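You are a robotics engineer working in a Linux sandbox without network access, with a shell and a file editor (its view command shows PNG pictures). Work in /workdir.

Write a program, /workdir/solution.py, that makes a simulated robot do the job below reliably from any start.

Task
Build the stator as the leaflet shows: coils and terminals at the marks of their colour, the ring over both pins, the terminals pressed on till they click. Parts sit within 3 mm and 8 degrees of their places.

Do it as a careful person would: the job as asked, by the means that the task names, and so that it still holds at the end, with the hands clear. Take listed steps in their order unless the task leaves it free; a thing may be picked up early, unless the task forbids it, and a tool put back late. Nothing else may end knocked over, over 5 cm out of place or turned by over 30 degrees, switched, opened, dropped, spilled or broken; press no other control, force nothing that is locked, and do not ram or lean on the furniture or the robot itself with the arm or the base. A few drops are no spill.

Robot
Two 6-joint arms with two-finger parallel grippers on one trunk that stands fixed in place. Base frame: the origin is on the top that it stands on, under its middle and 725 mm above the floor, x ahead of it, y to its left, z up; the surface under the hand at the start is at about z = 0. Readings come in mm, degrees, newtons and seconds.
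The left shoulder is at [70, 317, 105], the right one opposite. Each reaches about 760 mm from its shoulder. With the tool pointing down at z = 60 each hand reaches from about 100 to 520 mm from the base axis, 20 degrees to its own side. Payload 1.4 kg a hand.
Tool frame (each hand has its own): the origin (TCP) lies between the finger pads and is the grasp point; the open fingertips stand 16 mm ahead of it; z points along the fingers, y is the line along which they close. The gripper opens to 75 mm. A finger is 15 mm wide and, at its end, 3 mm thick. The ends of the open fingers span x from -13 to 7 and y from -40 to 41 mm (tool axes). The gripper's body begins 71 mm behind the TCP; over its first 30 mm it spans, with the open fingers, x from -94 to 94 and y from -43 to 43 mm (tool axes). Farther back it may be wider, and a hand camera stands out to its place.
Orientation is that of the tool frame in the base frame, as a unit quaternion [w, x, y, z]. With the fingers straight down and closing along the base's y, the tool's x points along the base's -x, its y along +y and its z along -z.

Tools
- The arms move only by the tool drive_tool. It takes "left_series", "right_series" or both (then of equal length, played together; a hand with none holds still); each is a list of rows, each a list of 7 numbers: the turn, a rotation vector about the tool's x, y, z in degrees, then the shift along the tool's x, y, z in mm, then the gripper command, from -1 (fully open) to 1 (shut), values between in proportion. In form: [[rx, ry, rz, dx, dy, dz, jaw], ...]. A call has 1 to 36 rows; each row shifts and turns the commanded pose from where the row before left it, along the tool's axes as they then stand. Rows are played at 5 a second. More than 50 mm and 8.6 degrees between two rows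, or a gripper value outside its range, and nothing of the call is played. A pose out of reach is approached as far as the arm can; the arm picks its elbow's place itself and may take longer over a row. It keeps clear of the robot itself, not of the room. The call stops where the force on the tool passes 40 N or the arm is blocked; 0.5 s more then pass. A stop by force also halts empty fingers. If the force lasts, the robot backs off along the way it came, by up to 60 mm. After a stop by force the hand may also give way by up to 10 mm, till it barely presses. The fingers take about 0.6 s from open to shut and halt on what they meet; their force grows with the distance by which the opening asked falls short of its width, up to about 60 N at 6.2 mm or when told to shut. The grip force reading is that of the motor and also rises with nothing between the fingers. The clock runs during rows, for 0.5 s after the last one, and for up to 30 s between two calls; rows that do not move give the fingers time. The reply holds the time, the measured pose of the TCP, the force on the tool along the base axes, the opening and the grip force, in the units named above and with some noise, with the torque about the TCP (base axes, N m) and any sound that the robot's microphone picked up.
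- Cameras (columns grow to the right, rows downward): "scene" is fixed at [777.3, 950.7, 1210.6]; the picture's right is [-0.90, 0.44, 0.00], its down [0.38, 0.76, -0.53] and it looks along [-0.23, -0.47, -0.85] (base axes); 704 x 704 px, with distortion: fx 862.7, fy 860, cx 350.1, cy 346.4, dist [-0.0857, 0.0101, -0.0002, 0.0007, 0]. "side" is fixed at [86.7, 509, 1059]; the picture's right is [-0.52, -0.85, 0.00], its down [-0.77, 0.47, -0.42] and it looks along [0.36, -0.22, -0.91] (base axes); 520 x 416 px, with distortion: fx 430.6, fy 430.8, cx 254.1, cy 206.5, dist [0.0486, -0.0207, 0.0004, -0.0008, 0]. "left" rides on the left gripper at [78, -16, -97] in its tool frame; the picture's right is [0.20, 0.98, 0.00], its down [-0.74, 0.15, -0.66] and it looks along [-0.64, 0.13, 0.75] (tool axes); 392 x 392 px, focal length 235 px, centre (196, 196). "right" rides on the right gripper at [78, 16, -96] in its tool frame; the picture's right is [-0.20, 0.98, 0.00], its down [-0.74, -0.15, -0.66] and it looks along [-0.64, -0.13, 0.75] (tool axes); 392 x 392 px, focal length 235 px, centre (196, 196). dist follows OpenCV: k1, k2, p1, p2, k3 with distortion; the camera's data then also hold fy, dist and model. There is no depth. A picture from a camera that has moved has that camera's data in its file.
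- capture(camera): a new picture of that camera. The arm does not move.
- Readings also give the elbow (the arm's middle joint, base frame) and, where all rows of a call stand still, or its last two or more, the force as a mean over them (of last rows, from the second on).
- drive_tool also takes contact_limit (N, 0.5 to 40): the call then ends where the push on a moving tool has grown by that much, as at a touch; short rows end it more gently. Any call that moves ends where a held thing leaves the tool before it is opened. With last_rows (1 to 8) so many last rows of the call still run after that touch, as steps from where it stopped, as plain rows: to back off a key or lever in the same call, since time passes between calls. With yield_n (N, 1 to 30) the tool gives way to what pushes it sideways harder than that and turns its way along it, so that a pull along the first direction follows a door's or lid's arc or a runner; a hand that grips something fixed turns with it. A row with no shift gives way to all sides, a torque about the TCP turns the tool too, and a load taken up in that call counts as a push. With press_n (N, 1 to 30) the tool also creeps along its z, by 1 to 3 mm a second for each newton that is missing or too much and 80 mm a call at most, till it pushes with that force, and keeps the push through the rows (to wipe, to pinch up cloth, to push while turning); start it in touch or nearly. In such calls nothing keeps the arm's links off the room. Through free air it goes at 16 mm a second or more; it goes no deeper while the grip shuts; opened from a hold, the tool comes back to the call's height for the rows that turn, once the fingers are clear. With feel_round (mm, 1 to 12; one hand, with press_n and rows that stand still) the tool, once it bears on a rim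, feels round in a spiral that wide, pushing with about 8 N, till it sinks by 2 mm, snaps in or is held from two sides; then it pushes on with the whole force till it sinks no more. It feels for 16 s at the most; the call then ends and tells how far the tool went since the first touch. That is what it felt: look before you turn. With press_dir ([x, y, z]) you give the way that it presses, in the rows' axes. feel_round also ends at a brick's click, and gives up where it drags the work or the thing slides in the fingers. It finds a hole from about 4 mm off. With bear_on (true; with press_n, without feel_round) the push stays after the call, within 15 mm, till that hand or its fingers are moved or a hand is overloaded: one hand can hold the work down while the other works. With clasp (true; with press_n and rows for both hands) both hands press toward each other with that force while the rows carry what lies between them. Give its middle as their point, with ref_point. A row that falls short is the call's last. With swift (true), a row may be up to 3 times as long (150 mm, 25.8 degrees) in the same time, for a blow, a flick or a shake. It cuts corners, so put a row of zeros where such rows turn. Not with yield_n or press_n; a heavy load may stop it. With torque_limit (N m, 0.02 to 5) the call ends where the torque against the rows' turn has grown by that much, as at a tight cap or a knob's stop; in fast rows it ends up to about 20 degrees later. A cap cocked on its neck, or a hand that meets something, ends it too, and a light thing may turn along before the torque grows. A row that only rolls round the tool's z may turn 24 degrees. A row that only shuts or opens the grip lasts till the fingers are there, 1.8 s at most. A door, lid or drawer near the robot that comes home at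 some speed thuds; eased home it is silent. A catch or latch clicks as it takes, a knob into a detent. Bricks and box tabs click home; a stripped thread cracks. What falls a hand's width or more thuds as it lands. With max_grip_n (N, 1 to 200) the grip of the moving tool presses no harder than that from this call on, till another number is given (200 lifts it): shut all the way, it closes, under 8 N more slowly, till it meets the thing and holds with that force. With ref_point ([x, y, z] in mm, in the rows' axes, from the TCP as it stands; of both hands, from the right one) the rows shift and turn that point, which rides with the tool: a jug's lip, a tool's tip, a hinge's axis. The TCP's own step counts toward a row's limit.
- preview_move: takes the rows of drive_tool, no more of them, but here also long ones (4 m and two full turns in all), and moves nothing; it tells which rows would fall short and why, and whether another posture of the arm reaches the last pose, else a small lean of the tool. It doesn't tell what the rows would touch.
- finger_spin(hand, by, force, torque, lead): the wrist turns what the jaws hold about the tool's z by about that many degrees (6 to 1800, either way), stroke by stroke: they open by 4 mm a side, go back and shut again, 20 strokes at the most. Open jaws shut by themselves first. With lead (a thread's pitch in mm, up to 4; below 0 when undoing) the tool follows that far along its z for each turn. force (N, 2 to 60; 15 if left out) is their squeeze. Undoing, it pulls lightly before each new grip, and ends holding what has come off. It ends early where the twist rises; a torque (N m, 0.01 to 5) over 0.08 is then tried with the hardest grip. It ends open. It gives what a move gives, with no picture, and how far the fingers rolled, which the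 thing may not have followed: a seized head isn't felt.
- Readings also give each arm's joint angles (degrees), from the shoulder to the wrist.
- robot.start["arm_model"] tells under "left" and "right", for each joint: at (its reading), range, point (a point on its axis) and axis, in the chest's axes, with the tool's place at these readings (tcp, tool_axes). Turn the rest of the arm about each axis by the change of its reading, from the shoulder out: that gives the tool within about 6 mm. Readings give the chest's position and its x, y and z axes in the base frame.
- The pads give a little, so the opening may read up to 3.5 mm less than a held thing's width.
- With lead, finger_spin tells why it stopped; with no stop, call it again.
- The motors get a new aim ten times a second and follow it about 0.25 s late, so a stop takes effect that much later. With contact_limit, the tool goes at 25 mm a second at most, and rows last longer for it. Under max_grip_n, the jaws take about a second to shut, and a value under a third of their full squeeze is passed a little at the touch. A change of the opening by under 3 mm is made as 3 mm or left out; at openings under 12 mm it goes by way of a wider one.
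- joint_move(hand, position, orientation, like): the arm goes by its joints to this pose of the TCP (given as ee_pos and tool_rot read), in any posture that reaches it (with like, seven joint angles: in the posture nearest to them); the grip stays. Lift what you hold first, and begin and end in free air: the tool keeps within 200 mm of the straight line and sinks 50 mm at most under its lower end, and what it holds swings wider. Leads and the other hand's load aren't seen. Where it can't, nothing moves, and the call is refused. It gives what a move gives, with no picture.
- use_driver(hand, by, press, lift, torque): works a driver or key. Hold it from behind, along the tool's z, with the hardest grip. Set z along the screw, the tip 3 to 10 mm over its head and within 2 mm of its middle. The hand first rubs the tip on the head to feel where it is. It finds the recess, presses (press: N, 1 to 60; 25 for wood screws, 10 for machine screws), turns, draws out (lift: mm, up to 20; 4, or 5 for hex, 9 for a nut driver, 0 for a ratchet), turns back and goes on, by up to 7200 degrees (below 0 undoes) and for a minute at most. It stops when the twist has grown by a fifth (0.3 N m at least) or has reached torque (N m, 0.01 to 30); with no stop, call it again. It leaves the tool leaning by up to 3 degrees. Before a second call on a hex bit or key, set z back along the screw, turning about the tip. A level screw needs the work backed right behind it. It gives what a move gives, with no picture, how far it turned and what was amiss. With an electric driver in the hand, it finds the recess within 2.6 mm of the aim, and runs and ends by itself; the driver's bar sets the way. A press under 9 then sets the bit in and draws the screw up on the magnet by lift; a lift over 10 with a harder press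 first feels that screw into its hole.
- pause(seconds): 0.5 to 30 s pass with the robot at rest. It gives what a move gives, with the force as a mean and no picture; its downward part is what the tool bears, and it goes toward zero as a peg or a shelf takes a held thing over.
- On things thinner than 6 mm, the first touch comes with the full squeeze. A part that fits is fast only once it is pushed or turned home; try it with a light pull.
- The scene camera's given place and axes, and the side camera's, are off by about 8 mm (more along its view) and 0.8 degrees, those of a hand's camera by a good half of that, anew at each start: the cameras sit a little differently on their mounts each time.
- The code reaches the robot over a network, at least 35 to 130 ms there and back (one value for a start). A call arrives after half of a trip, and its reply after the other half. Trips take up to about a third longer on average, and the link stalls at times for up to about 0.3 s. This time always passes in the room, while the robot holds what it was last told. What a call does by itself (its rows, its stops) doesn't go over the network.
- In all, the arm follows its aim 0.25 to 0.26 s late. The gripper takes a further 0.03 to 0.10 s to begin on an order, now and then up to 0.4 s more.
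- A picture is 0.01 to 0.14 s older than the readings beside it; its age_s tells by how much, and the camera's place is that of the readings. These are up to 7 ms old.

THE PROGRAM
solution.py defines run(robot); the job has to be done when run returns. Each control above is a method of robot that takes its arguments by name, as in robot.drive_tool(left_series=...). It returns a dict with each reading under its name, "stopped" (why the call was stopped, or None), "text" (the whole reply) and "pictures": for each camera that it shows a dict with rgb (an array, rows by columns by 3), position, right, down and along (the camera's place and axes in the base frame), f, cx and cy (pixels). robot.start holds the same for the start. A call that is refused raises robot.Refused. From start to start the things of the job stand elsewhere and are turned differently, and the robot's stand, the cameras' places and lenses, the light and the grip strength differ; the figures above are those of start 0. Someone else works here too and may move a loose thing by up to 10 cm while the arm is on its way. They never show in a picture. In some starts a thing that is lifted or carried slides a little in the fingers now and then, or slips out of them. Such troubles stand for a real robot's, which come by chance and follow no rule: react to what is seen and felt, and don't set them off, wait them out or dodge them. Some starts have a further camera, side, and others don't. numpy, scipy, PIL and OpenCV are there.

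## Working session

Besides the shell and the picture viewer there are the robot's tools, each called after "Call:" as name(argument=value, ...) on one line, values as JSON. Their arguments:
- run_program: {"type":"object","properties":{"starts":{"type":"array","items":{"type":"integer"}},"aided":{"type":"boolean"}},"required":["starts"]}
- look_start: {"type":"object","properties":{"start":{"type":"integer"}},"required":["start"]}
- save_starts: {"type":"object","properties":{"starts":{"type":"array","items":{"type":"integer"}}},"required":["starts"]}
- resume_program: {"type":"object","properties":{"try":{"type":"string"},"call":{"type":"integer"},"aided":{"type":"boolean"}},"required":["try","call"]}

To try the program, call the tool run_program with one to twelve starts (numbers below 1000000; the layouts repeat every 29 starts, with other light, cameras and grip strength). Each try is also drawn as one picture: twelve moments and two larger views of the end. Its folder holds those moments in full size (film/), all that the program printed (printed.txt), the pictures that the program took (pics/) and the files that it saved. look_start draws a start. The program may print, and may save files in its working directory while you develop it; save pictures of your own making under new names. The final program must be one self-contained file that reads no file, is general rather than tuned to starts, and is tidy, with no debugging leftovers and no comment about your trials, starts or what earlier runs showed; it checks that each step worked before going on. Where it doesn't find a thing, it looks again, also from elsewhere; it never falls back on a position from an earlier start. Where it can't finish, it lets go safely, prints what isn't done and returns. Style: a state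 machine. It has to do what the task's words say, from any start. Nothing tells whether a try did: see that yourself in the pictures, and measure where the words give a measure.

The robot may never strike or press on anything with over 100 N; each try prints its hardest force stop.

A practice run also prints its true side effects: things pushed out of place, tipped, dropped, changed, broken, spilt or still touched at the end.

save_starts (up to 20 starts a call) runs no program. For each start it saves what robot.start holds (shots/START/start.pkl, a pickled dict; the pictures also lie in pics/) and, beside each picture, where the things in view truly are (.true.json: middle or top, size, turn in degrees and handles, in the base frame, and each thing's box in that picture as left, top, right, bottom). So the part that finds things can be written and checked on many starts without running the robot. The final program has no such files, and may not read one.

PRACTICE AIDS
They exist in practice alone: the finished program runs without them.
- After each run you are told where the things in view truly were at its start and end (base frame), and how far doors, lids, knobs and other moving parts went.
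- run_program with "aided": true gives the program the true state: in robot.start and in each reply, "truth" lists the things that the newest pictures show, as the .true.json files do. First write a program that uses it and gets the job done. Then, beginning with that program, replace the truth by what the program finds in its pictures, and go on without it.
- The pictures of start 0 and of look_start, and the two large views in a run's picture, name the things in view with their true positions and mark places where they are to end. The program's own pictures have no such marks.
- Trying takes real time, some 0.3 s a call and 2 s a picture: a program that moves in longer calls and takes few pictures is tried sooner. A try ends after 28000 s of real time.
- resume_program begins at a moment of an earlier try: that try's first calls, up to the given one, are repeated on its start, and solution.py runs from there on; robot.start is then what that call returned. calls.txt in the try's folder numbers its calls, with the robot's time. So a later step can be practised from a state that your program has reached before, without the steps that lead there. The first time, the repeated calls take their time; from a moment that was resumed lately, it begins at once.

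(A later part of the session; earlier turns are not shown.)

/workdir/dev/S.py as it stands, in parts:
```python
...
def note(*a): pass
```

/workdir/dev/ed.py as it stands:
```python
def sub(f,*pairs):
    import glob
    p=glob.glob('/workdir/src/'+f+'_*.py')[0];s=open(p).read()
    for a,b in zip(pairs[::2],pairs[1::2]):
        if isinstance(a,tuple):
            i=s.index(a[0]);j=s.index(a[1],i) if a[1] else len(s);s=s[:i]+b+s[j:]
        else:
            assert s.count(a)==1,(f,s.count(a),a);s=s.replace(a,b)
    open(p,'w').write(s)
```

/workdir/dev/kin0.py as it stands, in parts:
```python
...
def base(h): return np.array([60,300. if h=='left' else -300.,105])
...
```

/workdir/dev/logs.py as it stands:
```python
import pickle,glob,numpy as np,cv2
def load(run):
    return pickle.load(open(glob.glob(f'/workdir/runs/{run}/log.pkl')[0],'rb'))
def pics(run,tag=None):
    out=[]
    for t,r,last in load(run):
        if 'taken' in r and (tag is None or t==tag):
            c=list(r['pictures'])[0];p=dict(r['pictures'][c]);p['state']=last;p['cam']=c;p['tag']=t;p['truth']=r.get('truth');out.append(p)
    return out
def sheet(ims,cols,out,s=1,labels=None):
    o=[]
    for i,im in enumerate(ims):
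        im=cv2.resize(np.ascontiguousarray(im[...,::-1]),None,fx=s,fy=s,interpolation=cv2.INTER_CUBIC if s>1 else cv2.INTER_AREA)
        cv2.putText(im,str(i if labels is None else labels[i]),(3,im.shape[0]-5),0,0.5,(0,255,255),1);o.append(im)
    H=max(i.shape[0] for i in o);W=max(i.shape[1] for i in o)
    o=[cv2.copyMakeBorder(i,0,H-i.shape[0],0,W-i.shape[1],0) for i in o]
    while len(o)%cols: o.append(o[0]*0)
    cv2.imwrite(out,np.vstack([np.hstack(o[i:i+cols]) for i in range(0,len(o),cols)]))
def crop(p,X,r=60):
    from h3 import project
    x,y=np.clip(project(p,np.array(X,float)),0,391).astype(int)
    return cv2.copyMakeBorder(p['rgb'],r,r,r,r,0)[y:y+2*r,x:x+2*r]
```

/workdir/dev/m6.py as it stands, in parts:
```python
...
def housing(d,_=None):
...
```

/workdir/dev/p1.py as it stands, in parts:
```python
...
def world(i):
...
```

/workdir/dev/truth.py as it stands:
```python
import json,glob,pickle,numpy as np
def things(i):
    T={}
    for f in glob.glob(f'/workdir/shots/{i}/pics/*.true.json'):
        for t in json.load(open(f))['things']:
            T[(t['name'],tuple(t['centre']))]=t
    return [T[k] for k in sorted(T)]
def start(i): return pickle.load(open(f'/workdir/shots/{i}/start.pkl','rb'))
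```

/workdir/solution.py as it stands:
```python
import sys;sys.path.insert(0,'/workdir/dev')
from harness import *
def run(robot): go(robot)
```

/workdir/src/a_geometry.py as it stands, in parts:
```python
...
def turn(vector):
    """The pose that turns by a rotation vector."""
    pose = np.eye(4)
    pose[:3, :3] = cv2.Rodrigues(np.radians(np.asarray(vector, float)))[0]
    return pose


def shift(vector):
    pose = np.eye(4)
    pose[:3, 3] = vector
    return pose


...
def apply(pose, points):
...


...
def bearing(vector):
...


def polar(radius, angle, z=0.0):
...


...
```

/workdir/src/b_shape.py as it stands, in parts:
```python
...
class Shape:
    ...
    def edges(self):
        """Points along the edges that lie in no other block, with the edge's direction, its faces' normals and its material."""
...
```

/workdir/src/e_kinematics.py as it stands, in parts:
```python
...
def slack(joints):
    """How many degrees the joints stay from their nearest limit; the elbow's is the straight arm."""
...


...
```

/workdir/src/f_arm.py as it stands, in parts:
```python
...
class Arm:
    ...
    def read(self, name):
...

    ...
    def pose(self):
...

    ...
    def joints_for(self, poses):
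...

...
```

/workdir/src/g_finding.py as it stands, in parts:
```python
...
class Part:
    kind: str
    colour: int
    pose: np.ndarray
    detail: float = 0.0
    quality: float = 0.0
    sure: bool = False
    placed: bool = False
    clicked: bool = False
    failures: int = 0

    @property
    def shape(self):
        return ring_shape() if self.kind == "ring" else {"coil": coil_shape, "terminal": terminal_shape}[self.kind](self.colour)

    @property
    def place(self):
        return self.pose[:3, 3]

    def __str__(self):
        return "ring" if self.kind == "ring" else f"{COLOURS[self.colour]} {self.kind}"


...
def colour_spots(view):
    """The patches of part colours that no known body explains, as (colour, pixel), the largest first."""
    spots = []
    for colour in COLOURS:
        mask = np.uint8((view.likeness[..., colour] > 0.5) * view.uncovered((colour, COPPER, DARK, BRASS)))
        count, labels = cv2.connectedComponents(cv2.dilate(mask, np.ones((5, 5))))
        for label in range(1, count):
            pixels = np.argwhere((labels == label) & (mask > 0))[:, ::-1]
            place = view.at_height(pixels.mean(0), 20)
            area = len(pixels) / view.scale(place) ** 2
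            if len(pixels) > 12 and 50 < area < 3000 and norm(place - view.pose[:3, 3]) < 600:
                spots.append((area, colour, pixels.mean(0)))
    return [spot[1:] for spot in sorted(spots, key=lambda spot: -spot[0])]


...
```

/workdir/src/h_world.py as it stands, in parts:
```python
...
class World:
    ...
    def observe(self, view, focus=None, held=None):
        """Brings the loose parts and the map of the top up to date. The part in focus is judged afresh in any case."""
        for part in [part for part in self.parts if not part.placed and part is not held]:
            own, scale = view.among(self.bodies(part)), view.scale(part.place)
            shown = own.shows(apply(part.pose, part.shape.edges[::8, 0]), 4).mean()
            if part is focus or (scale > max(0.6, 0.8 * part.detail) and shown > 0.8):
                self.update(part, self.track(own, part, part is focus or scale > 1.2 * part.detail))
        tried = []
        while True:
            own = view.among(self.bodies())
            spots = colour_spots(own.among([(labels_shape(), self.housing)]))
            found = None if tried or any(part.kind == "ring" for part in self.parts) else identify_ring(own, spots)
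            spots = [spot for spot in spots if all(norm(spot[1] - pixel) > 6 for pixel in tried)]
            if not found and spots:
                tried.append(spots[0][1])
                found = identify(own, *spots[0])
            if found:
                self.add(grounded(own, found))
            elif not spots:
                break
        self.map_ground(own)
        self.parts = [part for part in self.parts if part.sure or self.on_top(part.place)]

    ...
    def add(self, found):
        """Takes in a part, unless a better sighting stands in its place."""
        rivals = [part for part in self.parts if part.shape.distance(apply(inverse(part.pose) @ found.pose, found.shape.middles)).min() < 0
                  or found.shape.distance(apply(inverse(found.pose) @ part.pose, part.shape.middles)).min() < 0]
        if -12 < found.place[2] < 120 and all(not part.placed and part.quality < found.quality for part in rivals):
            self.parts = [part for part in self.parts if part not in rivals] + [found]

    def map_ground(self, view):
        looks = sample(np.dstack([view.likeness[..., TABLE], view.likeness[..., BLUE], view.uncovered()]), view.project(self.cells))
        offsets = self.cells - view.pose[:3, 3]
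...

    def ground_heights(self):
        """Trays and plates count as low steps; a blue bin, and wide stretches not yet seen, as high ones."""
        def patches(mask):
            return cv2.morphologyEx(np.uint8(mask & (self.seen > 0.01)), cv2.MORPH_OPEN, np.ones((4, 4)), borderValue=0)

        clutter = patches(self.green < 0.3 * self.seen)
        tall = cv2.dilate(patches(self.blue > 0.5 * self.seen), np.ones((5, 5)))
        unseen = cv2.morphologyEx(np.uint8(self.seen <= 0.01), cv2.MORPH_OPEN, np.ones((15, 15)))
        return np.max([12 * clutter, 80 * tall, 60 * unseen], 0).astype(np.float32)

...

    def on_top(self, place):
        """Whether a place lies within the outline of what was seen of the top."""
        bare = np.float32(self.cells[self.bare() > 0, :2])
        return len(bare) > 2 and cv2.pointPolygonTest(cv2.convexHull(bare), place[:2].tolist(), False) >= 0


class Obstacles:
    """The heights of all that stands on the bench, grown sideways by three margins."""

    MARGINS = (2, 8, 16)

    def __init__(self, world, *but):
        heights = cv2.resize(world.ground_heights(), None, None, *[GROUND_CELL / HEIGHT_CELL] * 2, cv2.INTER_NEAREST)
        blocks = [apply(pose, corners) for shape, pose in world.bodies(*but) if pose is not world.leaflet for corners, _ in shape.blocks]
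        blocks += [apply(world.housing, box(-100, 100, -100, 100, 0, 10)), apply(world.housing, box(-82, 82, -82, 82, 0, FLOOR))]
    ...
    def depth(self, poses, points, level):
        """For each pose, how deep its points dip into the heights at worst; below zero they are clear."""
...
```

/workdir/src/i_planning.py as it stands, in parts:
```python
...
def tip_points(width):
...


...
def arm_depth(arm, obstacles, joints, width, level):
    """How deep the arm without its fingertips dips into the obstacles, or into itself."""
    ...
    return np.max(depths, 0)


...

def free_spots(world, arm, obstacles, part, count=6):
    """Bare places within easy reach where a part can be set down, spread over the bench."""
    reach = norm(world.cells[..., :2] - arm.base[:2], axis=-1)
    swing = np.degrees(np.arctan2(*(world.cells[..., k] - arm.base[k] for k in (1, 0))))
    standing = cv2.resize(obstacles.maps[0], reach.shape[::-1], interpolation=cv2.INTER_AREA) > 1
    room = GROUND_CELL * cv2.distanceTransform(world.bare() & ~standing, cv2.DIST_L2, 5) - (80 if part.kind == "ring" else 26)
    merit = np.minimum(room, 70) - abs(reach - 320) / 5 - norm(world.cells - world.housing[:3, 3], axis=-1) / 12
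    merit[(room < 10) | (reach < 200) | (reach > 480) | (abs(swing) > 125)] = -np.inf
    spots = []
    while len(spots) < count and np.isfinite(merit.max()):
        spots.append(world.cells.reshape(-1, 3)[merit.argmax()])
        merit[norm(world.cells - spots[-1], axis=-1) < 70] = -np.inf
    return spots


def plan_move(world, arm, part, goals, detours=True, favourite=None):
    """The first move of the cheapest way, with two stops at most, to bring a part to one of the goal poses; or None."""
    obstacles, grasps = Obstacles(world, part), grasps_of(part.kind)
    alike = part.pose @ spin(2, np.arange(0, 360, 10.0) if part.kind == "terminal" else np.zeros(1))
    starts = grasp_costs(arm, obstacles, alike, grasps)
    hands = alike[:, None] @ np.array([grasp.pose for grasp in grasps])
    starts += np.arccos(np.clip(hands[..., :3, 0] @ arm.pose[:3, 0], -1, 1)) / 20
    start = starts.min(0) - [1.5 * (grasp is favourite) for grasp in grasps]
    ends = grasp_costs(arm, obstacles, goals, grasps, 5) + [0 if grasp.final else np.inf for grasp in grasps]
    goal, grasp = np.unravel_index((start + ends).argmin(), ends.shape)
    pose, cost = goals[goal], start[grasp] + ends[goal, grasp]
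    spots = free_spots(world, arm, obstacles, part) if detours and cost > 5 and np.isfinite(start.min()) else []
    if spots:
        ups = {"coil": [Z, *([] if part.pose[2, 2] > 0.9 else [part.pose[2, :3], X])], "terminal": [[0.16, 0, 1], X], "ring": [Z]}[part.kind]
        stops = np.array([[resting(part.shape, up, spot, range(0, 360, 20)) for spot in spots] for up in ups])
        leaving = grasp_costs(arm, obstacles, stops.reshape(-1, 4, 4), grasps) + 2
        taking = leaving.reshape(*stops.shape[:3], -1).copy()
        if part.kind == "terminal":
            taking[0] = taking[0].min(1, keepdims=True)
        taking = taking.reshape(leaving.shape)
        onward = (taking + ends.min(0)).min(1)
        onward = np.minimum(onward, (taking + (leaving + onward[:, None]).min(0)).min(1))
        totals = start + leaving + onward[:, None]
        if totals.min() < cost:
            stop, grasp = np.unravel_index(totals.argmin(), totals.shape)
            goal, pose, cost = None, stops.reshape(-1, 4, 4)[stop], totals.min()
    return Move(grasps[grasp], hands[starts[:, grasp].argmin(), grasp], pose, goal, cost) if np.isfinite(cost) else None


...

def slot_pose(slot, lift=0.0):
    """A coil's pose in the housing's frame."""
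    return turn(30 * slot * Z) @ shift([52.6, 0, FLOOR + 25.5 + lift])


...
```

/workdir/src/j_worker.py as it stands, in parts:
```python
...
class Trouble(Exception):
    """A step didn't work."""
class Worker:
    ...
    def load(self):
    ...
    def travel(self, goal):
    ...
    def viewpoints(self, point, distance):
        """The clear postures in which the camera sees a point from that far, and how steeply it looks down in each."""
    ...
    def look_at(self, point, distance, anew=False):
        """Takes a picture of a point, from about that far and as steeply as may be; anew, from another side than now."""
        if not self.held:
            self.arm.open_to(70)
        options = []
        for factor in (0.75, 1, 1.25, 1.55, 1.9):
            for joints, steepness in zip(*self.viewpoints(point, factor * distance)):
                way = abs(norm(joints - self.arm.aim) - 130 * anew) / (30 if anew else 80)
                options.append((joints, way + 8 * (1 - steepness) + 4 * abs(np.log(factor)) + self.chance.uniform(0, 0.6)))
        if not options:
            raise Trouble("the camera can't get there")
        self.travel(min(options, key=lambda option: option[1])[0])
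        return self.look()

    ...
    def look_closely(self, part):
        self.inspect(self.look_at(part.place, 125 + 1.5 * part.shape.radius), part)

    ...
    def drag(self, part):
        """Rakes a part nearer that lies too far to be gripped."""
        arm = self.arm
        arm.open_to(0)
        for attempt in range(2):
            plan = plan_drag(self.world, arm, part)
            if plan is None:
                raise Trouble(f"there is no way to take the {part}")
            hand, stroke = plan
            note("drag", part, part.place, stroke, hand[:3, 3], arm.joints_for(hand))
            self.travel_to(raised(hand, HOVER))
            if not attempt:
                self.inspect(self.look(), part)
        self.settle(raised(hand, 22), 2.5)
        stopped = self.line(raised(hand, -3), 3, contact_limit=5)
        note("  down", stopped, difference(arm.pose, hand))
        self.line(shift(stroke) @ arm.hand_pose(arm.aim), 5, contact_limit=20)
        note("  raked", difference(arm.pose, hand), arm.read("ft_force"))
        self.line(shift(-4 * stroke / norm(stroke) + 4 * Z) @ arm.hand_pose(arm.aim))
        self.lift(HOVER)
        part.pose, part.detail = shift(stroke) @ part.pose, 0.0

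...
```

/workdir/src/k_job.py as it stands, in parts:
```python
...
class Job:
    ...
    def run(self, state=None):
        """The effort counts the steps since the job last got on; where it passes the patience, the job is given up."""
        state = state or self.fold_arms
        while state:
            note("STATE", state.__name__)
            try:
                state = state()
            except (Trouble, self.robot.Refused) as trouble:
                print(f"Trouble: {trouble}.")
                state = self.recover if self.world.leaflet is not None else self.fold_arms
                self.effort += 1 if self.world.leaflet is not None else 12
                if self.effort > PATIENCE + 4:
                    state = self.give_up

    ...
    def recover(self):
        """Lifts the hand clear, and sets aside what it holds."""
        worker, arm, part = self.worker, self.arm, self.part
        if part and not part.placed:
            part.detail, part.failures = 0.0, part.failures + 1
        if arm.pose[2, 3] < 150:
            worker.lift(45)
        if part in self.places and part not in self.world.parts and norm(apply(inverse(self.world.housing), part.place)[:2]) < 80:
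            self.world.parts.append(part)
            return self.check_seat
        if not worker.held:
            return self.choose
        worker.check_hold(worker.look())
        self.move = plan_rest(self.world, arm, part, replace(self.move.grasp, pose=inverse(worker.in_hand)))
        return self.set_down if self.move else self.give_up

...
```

```bash
cd /workdir/dev; python3 -c "
import pickle
s=pickle.load(open('/workdir/shots/0/start.pkl','rb'))
print(s['arm_model']['left']['range'])
"; python3 - <<'E'
from ed import sub
sub('j',"return poses[np.argmax(slack(self.arm.joints_for(poses)) > 1.5)]","return poses[np.minimum(slack(self.arm.joints_for(poses)), 1.5).argmax()]")
E
python3 p1.py
```

```text
[[-148.0, 173.0], [-88.0, 118.0], [0.0, 0.0], [2.0, 175.0], [-88.0, 88.0], [2.0, 178.0], [-118.0, 118.0]]
0 0 0 3 s8 3 0 0 4 s7 1 1 1 2 s5 1 | s12 0 | s11 s7 1 | s12 s7 1 | s11 s7 1 6s
1 0 0 3 s9 3 0 0 s16 s10 1 s10 1 1 1 s6 1 s6 1 | d119,l37,z2 s5 0 | s11 s7 1 | s7 1 | s7 1 7s
2 0 3 s6 0 s7 3 0 0 1 s9 1 1 1 1 1 | d119,l34,z2 2 | s11 s7 1 | s7 1 | s12 s7 1 5s
3 0 1 s4 0 s7 3 0 0 1 1 1 1 1 s5 1 | s9 0 | s11 s7 1 | s11 s7 1 | s7 1 6s
4 0 1 1 s7 3 0 0 1 s5 1 1 1 1 1 | 1 | s7 1 | s11 s7 1 | s11 s7 1 4s
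5 0 0 s8 1 s7 3 0 0 1 1 1 1 s5 1 s6 1 | 2 | s7 1 | FAIL(r743) | s12 s7 1 4s
6 0 0 1 s7 1 0 1 3 s5 1 1 1 1 s5 1 | 2 | s7 1 | s11 s7 1 | s7 1 4s
7 0 0 1 3 0 1 1 s14 1 1 1 1 s5 1 | 1 | s12 s8 1 | s7 1 | s8 1 4s
8 0 0 3 3 0 0 1 s6 1 1 1 1 s5 1 | d119,l34,z2 s7 0 | s8 1 | s7 1 | s7 1 5s
9 0 0 2 s7 3 0 0 1 5 1 1 s5 1 s5 1 | s5 0 | s7 1 | s7 1 | s7 1 5s
10 0 0 1 s7 3 0 0 1 2 1 1 1 1 | 1 | s7 1 | s12 s7 1 | s7 1 3s
11 0 0 1 s7 3 0 0 1 s5 1 1 1 1 1 | 1 | s11 s7 1 | s7 1 | s11 s7 1 4s
12 0 1 s5 1 s7 3 0 0 1 s5 1 1 1 1 s6 1 | 0 | s12 s7 1 | s13 s7 1 | s12 s7 1 5s
13 0 0 1 s7 3 0 0 1 5 1 1 s16 s10 1 s9 1 | 1 | s13 s7 1 | s12 s7 1 | s7 1 5s
14 0 0 3 s7 3 0 0 1 s6 1 1 1 1 s5 1 | d120,l45,z3 s7 0 | 1 | s11 s7 1 | s11 s7 1 6s
15 0 0 1 s8 1 0 0 1 1 1 1 1 1 | 0 | s12 s8 1 | s12 s8 1 | s7 1 4s
16 0 0 2 3 0 1 1 s5 1 1 1 1 s7 1 | 0 | s15 s7 1 | d70,l34,z2 s7 1 | s12 s7 1 3s
17 0 0 1 s7 3 0 0 1 s16 s10 1 1 1 1 1 | 0 | s7 1 | s11 s7 1 | s8 1 4s
18 0 0 1 s7 3 0 0 1 s5 1 1 1 1 1 | 0 | s7 1 | s7 1 | s7 1 3s
19 0 0 1 3 0 0 1 1 1 1 1 1 | 0 | s12 s7 1 | s11 s7 1 | s7 1 3s
20 0 1 3 s5 1 0 0 1 3 1 1 3 s5 1 | s9 0 | s8 1 | s11 s7 1 | s7 1 5s
21 0 0 3 3 0 0 s8 1 s6 1 1 1 1 s5 1 | d120,l34,z2 1 | s7 1 | s11 s7 1 | 1 4s
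22 0 0 3 s7 3 0 0 1 s6 1 1 1 1 s5 1 | s10 0 | s12 s7 1 | s12 s7 1 | s7 1 6s
23 0 0 s5 1 s7 3 0 0 1 s5 1 1 1 s5 1 s5 1 | 2 | s7 1 | d70,l45,z2 s13 s7 1 | s12 s7 1 6s
24 0 1 s4 0 s7 3 0 0 1 1 1 1 1 s5 1 | 1 | s11 s7 1 | s12 s7 1 | s7 1 5s
25 0 0 1 s18 s12 3 0 0 1 1 1 1 1 s5 1 | 1 | s8 1 | s7 1 | s7 1 4s
26 0 0 3 s7 3 0 1 1 s6 1 1 1 1 s9 1 | s5 0 | s12 s7 1 | s11 s7 1 | s11 s7 1 7s
27 0 0 1 s7 3 0 0 1 s5 1 1 1 s11 1 s5 1 | 1 | s7 1 | s11 s7 1 | s7 1 5s
28 0 0 s6 1 s8 3 0 0 1 s9 1 1 1 s5 1 s9 1 | 3 | s7 1 | d70,l45,z6 s7 1 | s7 1 6s
```

```bash
cd /workdir/dev; cat > t.py <<'E'
from p1 import *
for i in range(29):
    w,a=world(i);ob=a.base*[1,-1,1]
    far=[(str(p),p.place[:2].round(),round(norm((p.place-a.base)[:2])),round(norm((p.place-ob)[:2]))) for p in w.parts if not 170<norm((p.place-a.base)[:2])<560]
    print(i,a.side,w.housing[:2,3].round(),round(norm((w.housing[:3,3]-a.base)[:2])),round(norm((w.housing[:3,3]-ob)[:2])),*['| %s %s r%d o%d'%f for f in far])
E
python3 t.py
```

```text
0 left [360. 200.] 316 583 | ring [679. 477.] r644 o993
1 left [388. 194.] 345 593 | ring [723. 472.] r685 o1018 | yellow coil [636. 287.] r576 o822
2 left [382. 192.] 340 588 | ring [703. 464.] r663 o998 | yellow coil [138. 213.] r117 o519 | yellow coil [623. 294.] r563 o818
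3 right [ 322. -304.] 262 658 | ring [362. 216.] r598 o313
4 right [ 318. -304.] 258 657
5 right [ 372. -210.] 325 598 | blue terminal [ 800. -377.] r744 o1003 | red coil [ 112. -193.] r119 o496 | yellow terminal [ 616. -532.] r602 o1001
6 left [338. 320.] 279 679 | blue coil [187. 276.] r129 o590 | red coil [640. 356.] r583 o876 | red terminal [684. 394.] r631 o933 | yellow coil [126. 207.] r114 o511 | yellow terminal [628. 471.] r593 o958
7 right [ 218. -306.] 158 626 | red coil [  48. -466.] r166 o766 | red coil [  93. -147.] r157 o448 | yellow coil [ 174. -177.] r168 o490
8 left [374. 200.] 330 590 | ring [666. 572.] r664 o1062 | yellow coil [131. 149.] r167 o455
9 right [ 366. -200.] 322 586 | blue terminal [ 633. -391.] r580 o898 | red coil [ 162. -164.] r170 o475
10 right [ 322. -298.] 262 653
11 right [ 278. -234.] 228 577
12 right [ 360. -260.] 303 635 | blue coil [ 123. -166.] r148 o470 | blue terminal [ 630. -451.] r590 o943 | red coil [ 173. -215.] r141 o527 | red terminal [ 501. -662.] r571 o1058
13 right [ 356. -194.] 314 576 | red coil [ 158. -263.] r105 o571 | yellow terminal [ 616. -463.] r579 o944
14 left [368. 204.] 323 591 | ring [749. 510.] r720 o1063 | red terminal [-50. 193.] r153 o505 | yellow coil [616. 417.] r568 o907
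15 right [ 222. -248.] 170 571 | blue coil [ 207. -371.] r163 o687 | yellow coil [ 135. -428.] r148 o732
16 right [ 362. -254.] 305 631 | blue coil [ 136. -157.] r162 o463 | blue terminal [ 687. -302.] r627 o869 | red coil [ 215. -256.] r161 o577 | red terminal [ 539. -594.] r562 o1014 | yellow terminal [ 647. -451.] r606 o953
17 right [ 316. -304.] 256 656 | red coil [ 159. -246.] r113 o555
18 right [ 324. -304.] 264 659 | red coil [ 152. -202.] r134 o510 | red coil [ 169. -424.] r165 o732 | yellow coil [ 186. -365.] r142 o677
19 right [ 312. -306.] 252 656 | red coil [ 158. -206.] r136 o515
20 right [ 294. -296.] 234 640 | ring [385. 225.] r617 o333
21 left [372. 182.] 334 574 | ring [710. 455.] r668 o996 | yellow coil [139. 249.] r94 o555
22 left [362. 200.] 318 584 | ring [623. 579.] r628 o1044 | red coil [149. 214.] r124 o522
23 right [ 370. -270.] 311 649 | blue coil [ 132. -174.] r145 o479 | blue terminal [ 703. -452.] r661 o989 | red coil [ 183. -222.] r146 o536 | yellow terminal [ 614. -408.] r564 o899
24 right [ 328. -280.] 269 639
25 right [ 306. -306.] 246 654
26 left [380. 212.] 332 604 | ring [584. 568.] r589 o1014 | red terminal [107. 184.] r125 o486
27 right [ 324. -298.] 264 654
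28 right [ 360. -210.] 313 592 | blue coil [ 640. -247.] r582 o797 | blue terminal [ 723. -367.] r666 o940 | red coil [ 131. -198.] r124 o503 | yellow coil [ 623. -294.] r563 o818
```

```bash
cd /workdir/dev; cat > t.py <<'E'
from p1 import *
w,a=world(5);part=[p for p in w.parts if str(p)=='blue terminal'][0]
print(part.place,part.pose[:3,2],[t for t in truth.things(5) if t['name']=='blue terminal'])
ob=Obstacles(w,part);out=bearing(part.place-a.base)
res=[]
for z in (3,8,12,16):
  P=[(lean,roll,yaw) for lean in range(40,75,2) for roll in range(-120,121,10) for yaw in range(-20,21,5)]
  R=np.array([turn((out+yaw)*Z)@turn(-lean*Y)@turn(roll*Z)@FLIP@shift([-0.6,0,-16]) for lean,roll,yaw in P])
  for r in range(780,730,-2):
    H=shift(a.base*[1,1,0]+polar(r,out,z))@R;J=a.joints_for(H);k=slack(J)>0
    if k.any():
        d=arm_depth(a,ob,J[k],0,1)
        if d.min()<0: print(z,r,np.array(P)[k][d.argmin()],d.min(),J[k][d.argmin()]);break
E
python3 t.py
```

```text
[ 800.  -377.     7.6] [0.05 1.   0.  ] [{'name': 'blue terminal', 'centre': [800.0, -377.0, 8.0], 'size': [15.0, 15.0, 28.0], 'yaw': 87.0, 'tilt': 90, 'foot_top_z': [0.0, 15.0]}]
3 762 [60 90 10] -0.11600112915039062 [-4.36 84.69 18.11 16.36  7.27 94.28]
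8 766 [62 90 10] -1.8947668075561523 [-4.42 84.04 20.08 13.02  7.46 94.05]
12 770 [ 64 -90 -10] -2.677888870239258 [ -7.42  84.1   20.86  10.13  -7.71 -93.67]
16 774 [66 90 15] -3.0292205810546875 [-5.95 83.83 22.2   7.58 13.67 96.29]
```

View /workdir/shots/5/pics/000_scene.png

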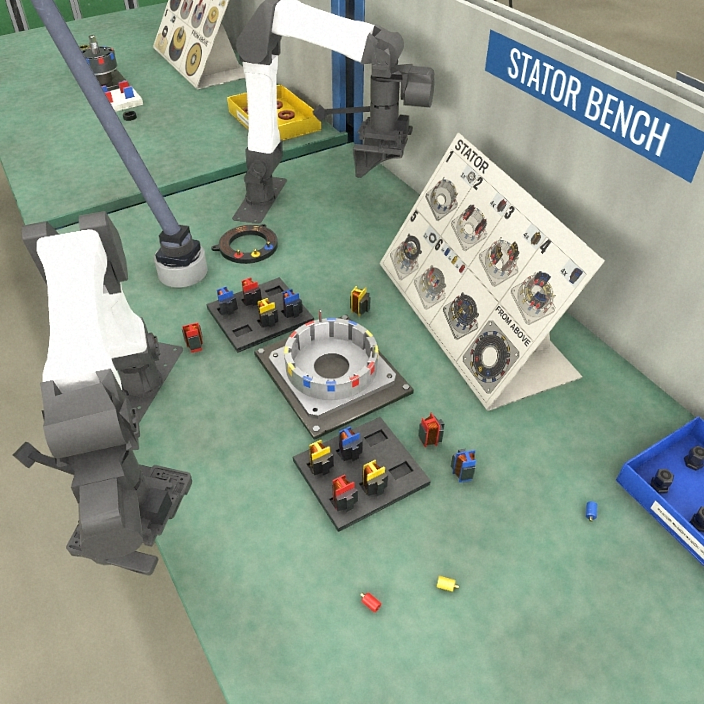

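```bash
cd /workdir/dev; python3 - <<'E'
from ed import sub
sub('h',
'''            self.parts = [part for part in self.parts if part not in rivals] + [found]
''','''            self.parts = [part for part in self.parts if part not in rivals] + [found]
            if found.kind == "ring":
                self.forget_ground(found.place, found.shape.radius + 15)
''',
'''    def ground_heights(self):''','''    def forget_ground(self, place, radius):
        near = norm(self.cells[..., :2] - place[:2], axis=-1) < radius
        self.seen[near] = self.green[near] = self.blue[near] = 0

    def ground_heights(self):''',
("    def on_top(self, place):","class Obstacles"),
'''    def inland(self):
        """For each cell, how far it lies within the outline of what was seen of the top."""
        top, bare = np.zeros(self.seen.shape, np.uint8), cv2.findNonZero(self.bare())
        if bare is not None:
            cv2.fillConvexPoly(top, cv2.convexHull(bare), 1)
        return GROUND_CELL * cv2.distanceTransform(top, cv2.DIST_L2, 5)


def at_cells(values, places):
    """What a map of the ground's cells holds at places."""
    columns, rows = (((places[..., k] - MAP_LOW[k]) // GROUND_CELL).astype(int).clip(0, size - 1) for k, size in enumerate(values.shape[::-1]))
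    return values[rows, columns]


''',
"        self.parts = [part for part in self.parts if part.sure or self.on_top(part.place)]","        self.parts = [part for part in self.parts if part.sure or at_cells(self.inland(), part.place) > 0]",
"            if part is focus or (scale > max(0.6, 0.8 * part.detail) and shown > 0.8):",
"            if shown > 0.25 if part is focus else shown > 0.8 and scale > max(0.6, 0.8 * part.detail):",
'''The part in focus is judged afresh in any case."""''','''The part in focus is judged afresh."""''')
sub('g','''    failures: int = 0
''','''    failures: int = 0
    failed_grasps: tuple = ()
''')
sub('i',
("def free_spots(","    spots = []"),
'''def handiness(world, arm, obstacles, part):
    """For each cell of the bench, the room that a part has there, its distance from the arm, and how handy the place is."""
    reach = norm(world.cells[..., :2] - arm.base[:2], axis=-1)
    standing = cv2.resize(obstacles.maps[0], reach.shape[::-1], interpolation=cv2.INTER_AREA) > 1
    room = GROUND_CELL * cv2.distanceTransform(world.bare() & ~standing, cv2.DIST_L2, 5) - (80 if part.kind == "ring" else 26)
    return room, reach, np.minimum(room, 70) + np.minimum(world.inland(), 180) / 3 - abs(reach - 320) / 5


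def free_spots(world, arm, obstacles, part, count=6):
    """Bare places within easy reach where a part can be set down, spread over the bench."""
    room, reach, merit = handiness(world, arm, obstacles, part)
    swing = np.degrees(np.arctan2(*(world.cells[..., k] - arm.base[k] for k in (1, 0))))
    merit -= norm(world.cells - world.housing[:3, 3], axis=-1) / 12
    merit[(room < 10) | (reach < 200) | (reach > 480) | (abs(swing) > 125)] = -np.inf
''',
"    start = starts.min(0) - [1.5 * (grasp is favourite) for grasp in grasps]",
"    start = starts.min(0) + [1.5 * (part.failed_grasps.count(grasp) - (grasp is favourite)) for grasp in grasps]",
("RAKES = ","def slot_pose"),
'''RAKES = np.array([turn(yaw * Z) @ turn(-lean * Y) @ turn(roll * Z) @ FLIP @ shift([-0.6, 0, -16])
                  for lean in (*range(-20, 30, 10), *range(30, 67, 4)) for roll in range(-90, 91, 30) for yaw in (-10, 0, 10)])


def plan_stroke(arm, obstacles, others, part, stroke):
    """The hand's pose behind a part from which the shut fingertips can make the stroke, or None."""
    away = -stroke / norm(stroke)
    crest = part.place * [1, 1, 0] - 40 * (part.kind == "ring") * away
    steps = np.arange(4, 41, 3)
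    hands = np.vstack([shift(crest + step * away) @ turn(bearing(part.place - arm.base) * Z) @ RAKES for step in steps])
    hands[:, 2, 3] += obstacles.depth(hands, tip_points(0), 1).clip(2)
    tips, shifts = (hands @ [0.6, 0, 16, 1])[:, 2], np.array([shift(share * stroke) for share in (0, 0.5, 1)])
    joints = arm.joints_for(shifts[:, None] @ hands)
    keep = (slack(joints).min(0) > 1.5) & (tips < apply(part.pose, part.shape.middles)[:, 2].min() + 10)
    if keep.any():
        keep[keep] = (arm_depth(arm, obstacles, joints[0, keep], 0, 1) < 0) & (arm_depth(arm, others, joints[1:, keep], 0, 1).max(0) < 0)
    costs = np.where(keep, tips + abs(np.repeat(steps, len(RAKES)) - 26) / 12 + 6 * (1 + hands[:, 2, 2]), np.inf)
    return hands[costs.argmin()] if keep.any() else None


def plan_drag(world, arm, part):
    """The hand's pose and the stroke that rake a part to a handier place, or None."""
    obstacles, others = Obstacles(world), Obstacles(world, part)
    _, reach, merit = handiness(world, arm, others, part)
    merit -= 2 * (abs(reach - 350) - 130).clip(0)
    strokes = []
    for angle in bearing(part.place - arm.base) + np.arange(0, 360, 15):
        steps = np.array([polar(length, angle) for length in range(20, 121 if part.kind == "ring" else 71, 10)])
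        depths = others.depth(np.array([shift(step) @ part.pose for step in steps]), part.shape.edges[::6, 0], 1)
        steps = steps[:np.argmax(np.r_[depths, 99] > 5)]
        if len(steps):
            gains = at_cells(merit, part.place + steps) - at_cells(merit, part.place)
            strokes += [(gains.max(), steps[gains.argmax()])] * (gains.max() > 0)
    for _, stroke in sorted(strokes, key=lambda item: -item[0]):
        hand = plan_stroke(arm, obstacles, others, part, stroke)
        if hand is not None:
            return hand, stroke
    return None


''')
sub('j',
("        options = []\n","        self.travel(min(options"),
'''        options, handy = [], self.arm.base * [1, 1, 0] + polar(320, bearing(point - self.arm.base), point[2])
        for target in np.linspace(point, handy, 7):
            for factor in (0.75, 1, 1.25, 1.55, 1.9) * (not options):
                for joints, steepness in zip(*self.viewpoints(target, factor * distance)):
                    way = abs(norm(joints - self.arm.aim) - 130 * anew) / (30 if anew else 80)
                    options.append((joints, way + 8 * (1 - steepness) + 4 * abs(np.log(factor)) + self.chance.uniform(0, 0.6)))
        if not options:
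            raise Trouble("the camera can't get there")
''',
'''        """Takes a picture of a point, from about that far and as steeply as may be; anew, from another side than now."""''',
'''        """Takes a picture of a point, or of the nearest that can be, from about that far; anew, from another side than now."""''',
"125 + 1.5 * part.shape.radius), part)","125 + 1.5 * part.shape.radius, anew=part.failures % 3 == 2), part)",
'''"""Rakes a part nearer that lies too far to be gripped."""''','''"""Rakes a part away from where it can't be gripped."""''')
sub('k',
'''            part.detail, part.failures = 0.0, part.failures + 1
        if arm.pose''','''            part.detail, part.failures = 0.0, part.failures + 1
            part.failed_grasps += (self.move.grasp,) if self.move else ()
        if arm.pose''',
'''        self.effort += 1
        if part.detail < 1''','''        self.move, self.effort = None, self.effort + 1
        if part.detail < 1''')
E
cat > build.py <<'E'
import glob,sys,re
def text(): return '\n\n'.join(open(f).read().rstrip()+'\n' for f in sorted(glob.glob('/workdir/src/*.py')))
def final():
    t=''.join(l for l in text().splitlines(True) if not l.lstrip().startswith('note('))
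    return t
if __name__=='__main__': open('/workdir/solution.py','w').write(final())
E
python3 p1.py 1 2 5 8 14 16 21 23 28; ./lg 024_start0 780 1100
```

```text
[780 995s p150] take yellow terminal [348.6 435.4   7.6] [ 1. -0.  0.] -18.06 85.84 grasp 15 None 9.77 [ 1.2  0.   0.  -0.  -0.   0.3]
[786 1003s p150] shut 13.60 60.3 [-0.3 -0.6 -0.2]
[789 1005s p151] hold 54.32 [ 0.7 -0.1  0.  -0.  -1.8 -0. ] 13.60
[789 1005s p151] in hand [ 1.5 -0.1 -0.4 -0.  -1.8 -0. ]
[789 1005s p151] STATE set_down
[793 1007s p152] hold 58.51 [-0.2  0.   0.1  0.  -0.7 -0.1] 13.60
[797 1011s p152] STOPPED row 5 (left hand) [ 0.4  0.3 -0.3]
[797 1011s p152] set down True [ 0.3  0.6  0.3  0.4  0.3 -0. ] [ 0.4  0.3 -0.3]
[802 1016s p153] take yellow terminal [284.8 405.1   7.6] [1. 0. 0.] -107.44 67.83 grasp 9 None 7.31 [ -3.3   4.3  -2.6 -20.4 -25.3   1.9]
[806 1021s p154] take yellow terminal [284.7 404.7   7.6] [ 1.  0. -0.] -128.86 63.99 grasp 9 None 5.79 [ 0.  -0.3  0.  -0.  -0.  -0.5]
[812 1028s p154] shut 13.60 60.4 [0.2 0.2 1.6]
[815 1030s p155] hold 31.00 [-0.  -0.  -0.1 -0.   0.1  0. ] 13.60
[815 1030s p155] in hand [-0.1 -0.   0.5 -0.   0.1  0. ]
[815 1030s p155] STATE set_down
[819 1036s p156] hold 28.56 [ 0.4 -0.4  0.1  0.  -0.2 -0. ] 13.60
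[823 1039s p156] STOPPED row 5 (left hand) [ 0.6 -0.3 -0.4]
[823 1039s p156] set down True [ 0.3 -0.1  1.7  0.3 -0.2 -0. ] [ 0.6 -0.3 -0.4]
[828 1044s p157] take yellow terminal [349.4 437.1  14. ] [0. 0. 1.] 1.54 78.63 grasp 1 1 0.54 [10.7  0.7 -0.9 -0.6 45.7  1.5]
[832 1048s p158] take yellow terminal [347.2 436.8  14. ] [0. 0. 1.] 0.97 76.43 grasp 1 1 -1.00 [-2.2 -0.3  0.  -0.  -0.  -0.6]
[838 1055s p158] shut 13.60 60.1 [ 0.  -0.1  0.8]
[841 1056s p159] hold 52.78 [ 0.   0.1  0.   0.1  0.2 -0. ] 13.60
[841 1056s p159] in hand [-0.4  0.1 -1.1  0.1  0.2 -0. ]
[841 1056s p159] STATE fit_terminal
[845 1061s p160] hold 44.78 [-0.  -0.   0.  -0.1  0.3 -0. ] 13.60
[848 1064s p161] hold 0.00 [-1.5 -0.1 -0.   0.1  0.6 -0. ] 13.60
[848 1064s p161] lined up [-0.6  0.2 16.8  0.3 -0.1 -0.1]
[850 1067s p161] STOPPED row 5 (left hand) [-0.7  0.1 -0.1]
[850 1067s p161] in [ 0.3  0.6  9.4  0.1 -0.1  0.1]
[851 1068s p161] leant [ 0.2  0.1  8.8 -0.3 -0.1  0.1]
[855 1074s p162] hold 19.45 [ 1.3 -0.9 -0.4  0.3 13.  -0. ] 13.60
[857 1077s p162] lined up [ 0.1 -0.6 16.2  0.   0.2 -0.2]
[859 1079s p162] STOPPED row 5 (left hand) [-1.5 -0.3 -0.2]
[859 1079s p162] in [-0.1  0.8 15.4 -0.9 -0.1 -0. ]
[860 1080s p162] leant [ 0.1  0.7 14.5 -0.9 -0.1 -0. ]
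[861 1097s p162] felt [-0.1  0.1 14.  -1.4 -0.2 -0.3]
[864 1100s p163] hold 23.13 [ -2.    1.    1.   -0.3 -14.1   0. ] 13.60
[868 1108s p163] lined up [ 0.8 -1.3 14.4 -0.3 -0.3 -0.3]
[870 1110s p163] STOPPED row 4 (left hand) [-2.7  0.5 -2.5]
[870 1110s p163] in [ 0.7 -0.4 13.6 -0.4 -0.3 -0.4]
[871 1111s p163] leant [ 0.6  0.5  4.1 -0.1 -0.5  0.2]
[872 1114s p163] pressed [ 0.9  0.5  0.3 -1.1 -0.6  1.1] 1
[875 1117s p163] STATE check_seat
[876 1117s p164] MEASURE yellow terminal [ 0.1  0.4 -0.4  0.6  0.3  0. ] [37, 19, 0, 0]
[876 1117s p164] take red terminal [182.5 -57.6   7.6] [1. 0. 0.] 141.25 97.14 grasp 14 None 11.34 [-145.4 -292.   -88.4    0.1    1.7  -59.8]
[880 1122s p165] PRINT Trouble: the red terminal isn't where it was.
[880 1122s p165] STATE recover
[882 1126s p165] take red terminal [120.7 -46.    7.6] [ 1.  0. -0.] 59.65 61.80 grasp 9 None 7.44 [ -53.5   12.1  -47.6  -53.7   -2.3 -170.3]
[885 1132s p166] take red terminal [118.  -43.1   7.6] [ 1.  0. -0.] 93.00 76.08 grasp 9 None 8.81 [-2.7  3.   0.  -0.8 -0.1  0. ]
[892 1140s p166] shut 13.60 59.9 [1.5 0.4 6. ]
[895 1142s p167] hold 66.49 [ 4.7  0.2  0.1 -0.1 -0.2  0.1] 13.60
[895 1142s p167] in hand [ 1.8  0.2  2.7 -0.1 -0.2  0.1]
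[895 1142s p167] STATE set_down
[899 1148s p168] hold 43.89 [-0.   0.1  0.1 -0.1 -0.1  0.1] 13.60
[903 1151s p168] STOPPED row 5 (left hand) [ 0.4  0.4 -0.7]
[903 1151s p168] set down True [ 0.7  0.5  1.5  0.2 -0.3  0.1] [ 0.4  0.4 -0.7]
[908 1156s p169] take red terminal [345.6 436.1  14. ] [0. 0. 1.] -12.00 102.74 grasp 1 1 0.56 [ 7.5  0.4 -3.4  1.1 45.5 -2. ]
[912 1160s p170] take red terminal [344.4 435.6  14. ] [0. 0. 1.] -1.54 54.01 grasp 1 1 -0.98 [-1.2 -0.5  0.  -0.   0.   0.5]
[919 1168s p170] shut 13.60 60.3 [-0.3 -0.5  1. ]
[922 1170s p171] hold 41.98 [-0.1  0.1  0.   0.3 -0.4 -0. ] 13.60
[922 1170s p171] in hand [-0.1  0.1 -1.2  0.3 -0.4 -0. ]
[922 1170s p171] STATE fit_terminal
[926 1174s p172] hold 33.43 [ 0.2  0.   0.  -0.   0.6  0. ] 13.60
[929 1177s p173] hold 0.00 [-0.1  0.   0.   0.1 -0.1 -0. ] 13.60
[931 1182s p173] lined up [ 0.1  0.2 17.1 -0.3 -0.   0.2]
[933 1184s p173] in [-0.1  0.4  0.3 -0.3 -0.1  0.2]
[934 1186s p173] pressed [-0.9 -0.2 -2.  -1.5 -0.6  0.1] 1
[937 1190s p173] STATE check_seat
[938 1190s p174] MEASURE red terminal [-0.1  0.4 -0.8 -0.5  0.5 -0.1] [31, 25, 0, 0]
[938 1190s p174] take blue terminal [ 338.4 -112.4    7.6] [ 1.  0. -0.] -145.92 39.37 grasp 4 None 7.34 [ -25.1 -354.6  -91.4  -47.8   -0.6   59.7]
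[942 1196s p175] take blue terminal [ 341.1 -113.     7.6] [ 1.  0. -0.] -152.71 39.89 grasp 4 None 5.78 [ 2.9 -0.5  0.1  0.  -0.1 -1.9]
[949 1204s p175] shut 13.60 60.1 [0.  1.1 1.9]
[952 1206s p176] hold 23.29 [-2.9  0.7 -0.2  0.1 -0.5  0.1] 13.60
[952 1206s p176] in hand [ 1.1  0.7  1.3  0.1 -0.5  0.1]
[952 1206s p176] STATE set_down
[957 1216s p177] hold 35.05 [ 0.2  0.3  0.1  0.1 -0.7  0.1] 13.60
[961 1220s p177] set down False [ 0.  -0.7 -4.6  0.4  0.3 -0.4] [-1.1 -1.5 -0.3]
[966 1224s p178] STATE search
[966 1224s p178] STATE survey
[971 1228s p181] survey [252. 564.   0.] 17 16
[974 1236s p182] survey [188. -60.   0.] 17 16
[977 1241s p183] survey [284. 388.   0.] 17 16
[980 1245s p184] survey [260.  92.   0.] 17 16
[983 1248s p185] survey [  84. -164.    0.] 19 16
[986 1253s p186] survey [ 252. -300.    0.] 17 16
[989 1262s p187] survey [492. 164.   0.] 17 16
[992 1265s p188] survey [500. 540.   0.] 17 16
[997 1274s p189] survey [ 364. -100.    0.] 17 16
[997 1274s p189] survey [644.  52.   0.] 17 16
[997 1274s p189] survey [ 4. 76.  0.] 17 16
[1000 1285s p190] survey [ -4. 412.   0.] 17 16
[1003 1291s p191] survey [700. 276.   0.] 17 16
[1006 1293s p192] survey [436. 316.   0.] 17 16
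[1009 1296s p193] take blue terminal [282.5 405.7  14. ] [ 0. -0.  1.] 152.46 13.83 grasp 1 1 0.52 [-12.4  20.3 -64.5 -17.9  -8.9   1.9]
[1012 1298s p194] take blue terminal [283.2 405.8  14. ] [-0.  0.  1.] 147.53 51.74 grasp 1 1 -1.00 [ 0.7  0.1  0.  -0.  -0.  -4.9]
[1018 1304s p194] shut 13.60 59.7 [ 0.1 -0.8  1.5]
[1021 1306s p195] hold 36.55 [-0.6  0.1  0.   0.1 -0.1 -0. ] 13.60
[1021 1306s p195] in hand [-0.7  0.1 -0.8  0.1 -0.1 -0. ]
[1021 1306s p195] STATE fit_terminal
[1025 1310s p196] hold 36.17 [ 0.1  0.1  0.   0.   0.2 -0. ] 13.60
[1028 1313s p197] hold 23.10 [-0.1 -0.   0.1  0.1 -0.2 -0. ] 13.60
[1028 1313s p197] lined up [-0.1  0.6 15.6 -0.1  0.1 -0.1]
[1030 1315s p197] STOPPED row 5 (left hand) [ 0.3  0.  -0.5]
[1030 1315s p197] in [-0.6  0.8  9.   0.   0.1 -0. ]
[1031 1317s p197] leant [-0.5 -0.6  8.3 -0.3  0.1 -0.1]
[1035 1322s p198] hold 14.53 [ 1.5 -0.8 -0.5  0.2 14.  -0. ] 13.60
[1038 1328s p198] lined up [-0.5  0.7 15.9  0.3  0.3  0. ]
[1040 1329s p198] STOPPED row 4 (left hand) [ 0.2 -0.3  0.3]
[1040 1329s p198] in [-0.4  1.2 14.8 -0.   0.2  0.2]
[1041 1331s p198] leant [-0.2 -0.3 14.4 -0.4  0.2  0.1]
[1042 1348s p198] felt [ 0.3 -1.  13.8 -1.4  0.2 -0.9]
[1047 1356s p199] hold 22.59 [ -2.3   0.8   1.1  -0.7 -15.1   0.1] 13.60
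[1051 1363s p199] lined up [-0.3  2.1 14.5  0.4  0.2  0.1]
[1053 1365s p199] in [ 0.8  0.7  2.8 -0.1 -0.3 -0. ]
[1054 1367s p199] pressed [-0.   0.5  0.7 -1.  -0.5  0.5] 1
[1057 1370s p199] STATE check_seat
[1058 1370s p200] MEASURE blue terminal [-0.   0.4 -1.1 -2.  -2.5  0. ] [45, 17, 0, 0]
[1058 1370s p200] STATE check_all
[1065 1379s p202] MEASURE blue terminal [-0.3  0.2 -0.4 -2.2  1.2 -0.1] [26, 24, 25, 0, 40, 36, 0, 0]
[1065 1379s p202] MEASURE ring [-0.3  0.5  0.4 -0.1  0.2 -0.1] [349, 347, 106, 100, 416, 398, 115, 79, 0, 0]
[1065 1379s p202] MEASURE yellow terminal [-0.   0.5  0.6 -0.7 -0.3 -0.1] [48, 48, 47, 39, 21, 18, 0, 0]
[1065 1379s p202] MEASURE red terminal [ 0.2  0.6 -0.9 -0.7 -0.3 -0.1] [45, 41, 0, 0, 32, 0, 0, 0]
[1065 1379s p202] STATE finish
[1067 1384s p202] end real 1118 cpu 206Traceback (most recent call last):
  File "/workdir/dev/p1.py", line 45, in <module>
    d=plan_drag(w,a,p);n+=1
  File "/workdir/src/i_planning.py", line 281, in plan_drag
    strokes += [(gains.max(), steps[gains.argmax()])] * (gains.max() > 0)
               ~~~~~~~~~~~~~~~~~~~~~~~~~~~~~~~~~~~~~~~^~~~~~~~~~~~~~~~~~~
TypeError: can't multiply sequence by non-int of type 'numpy.bool'
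```

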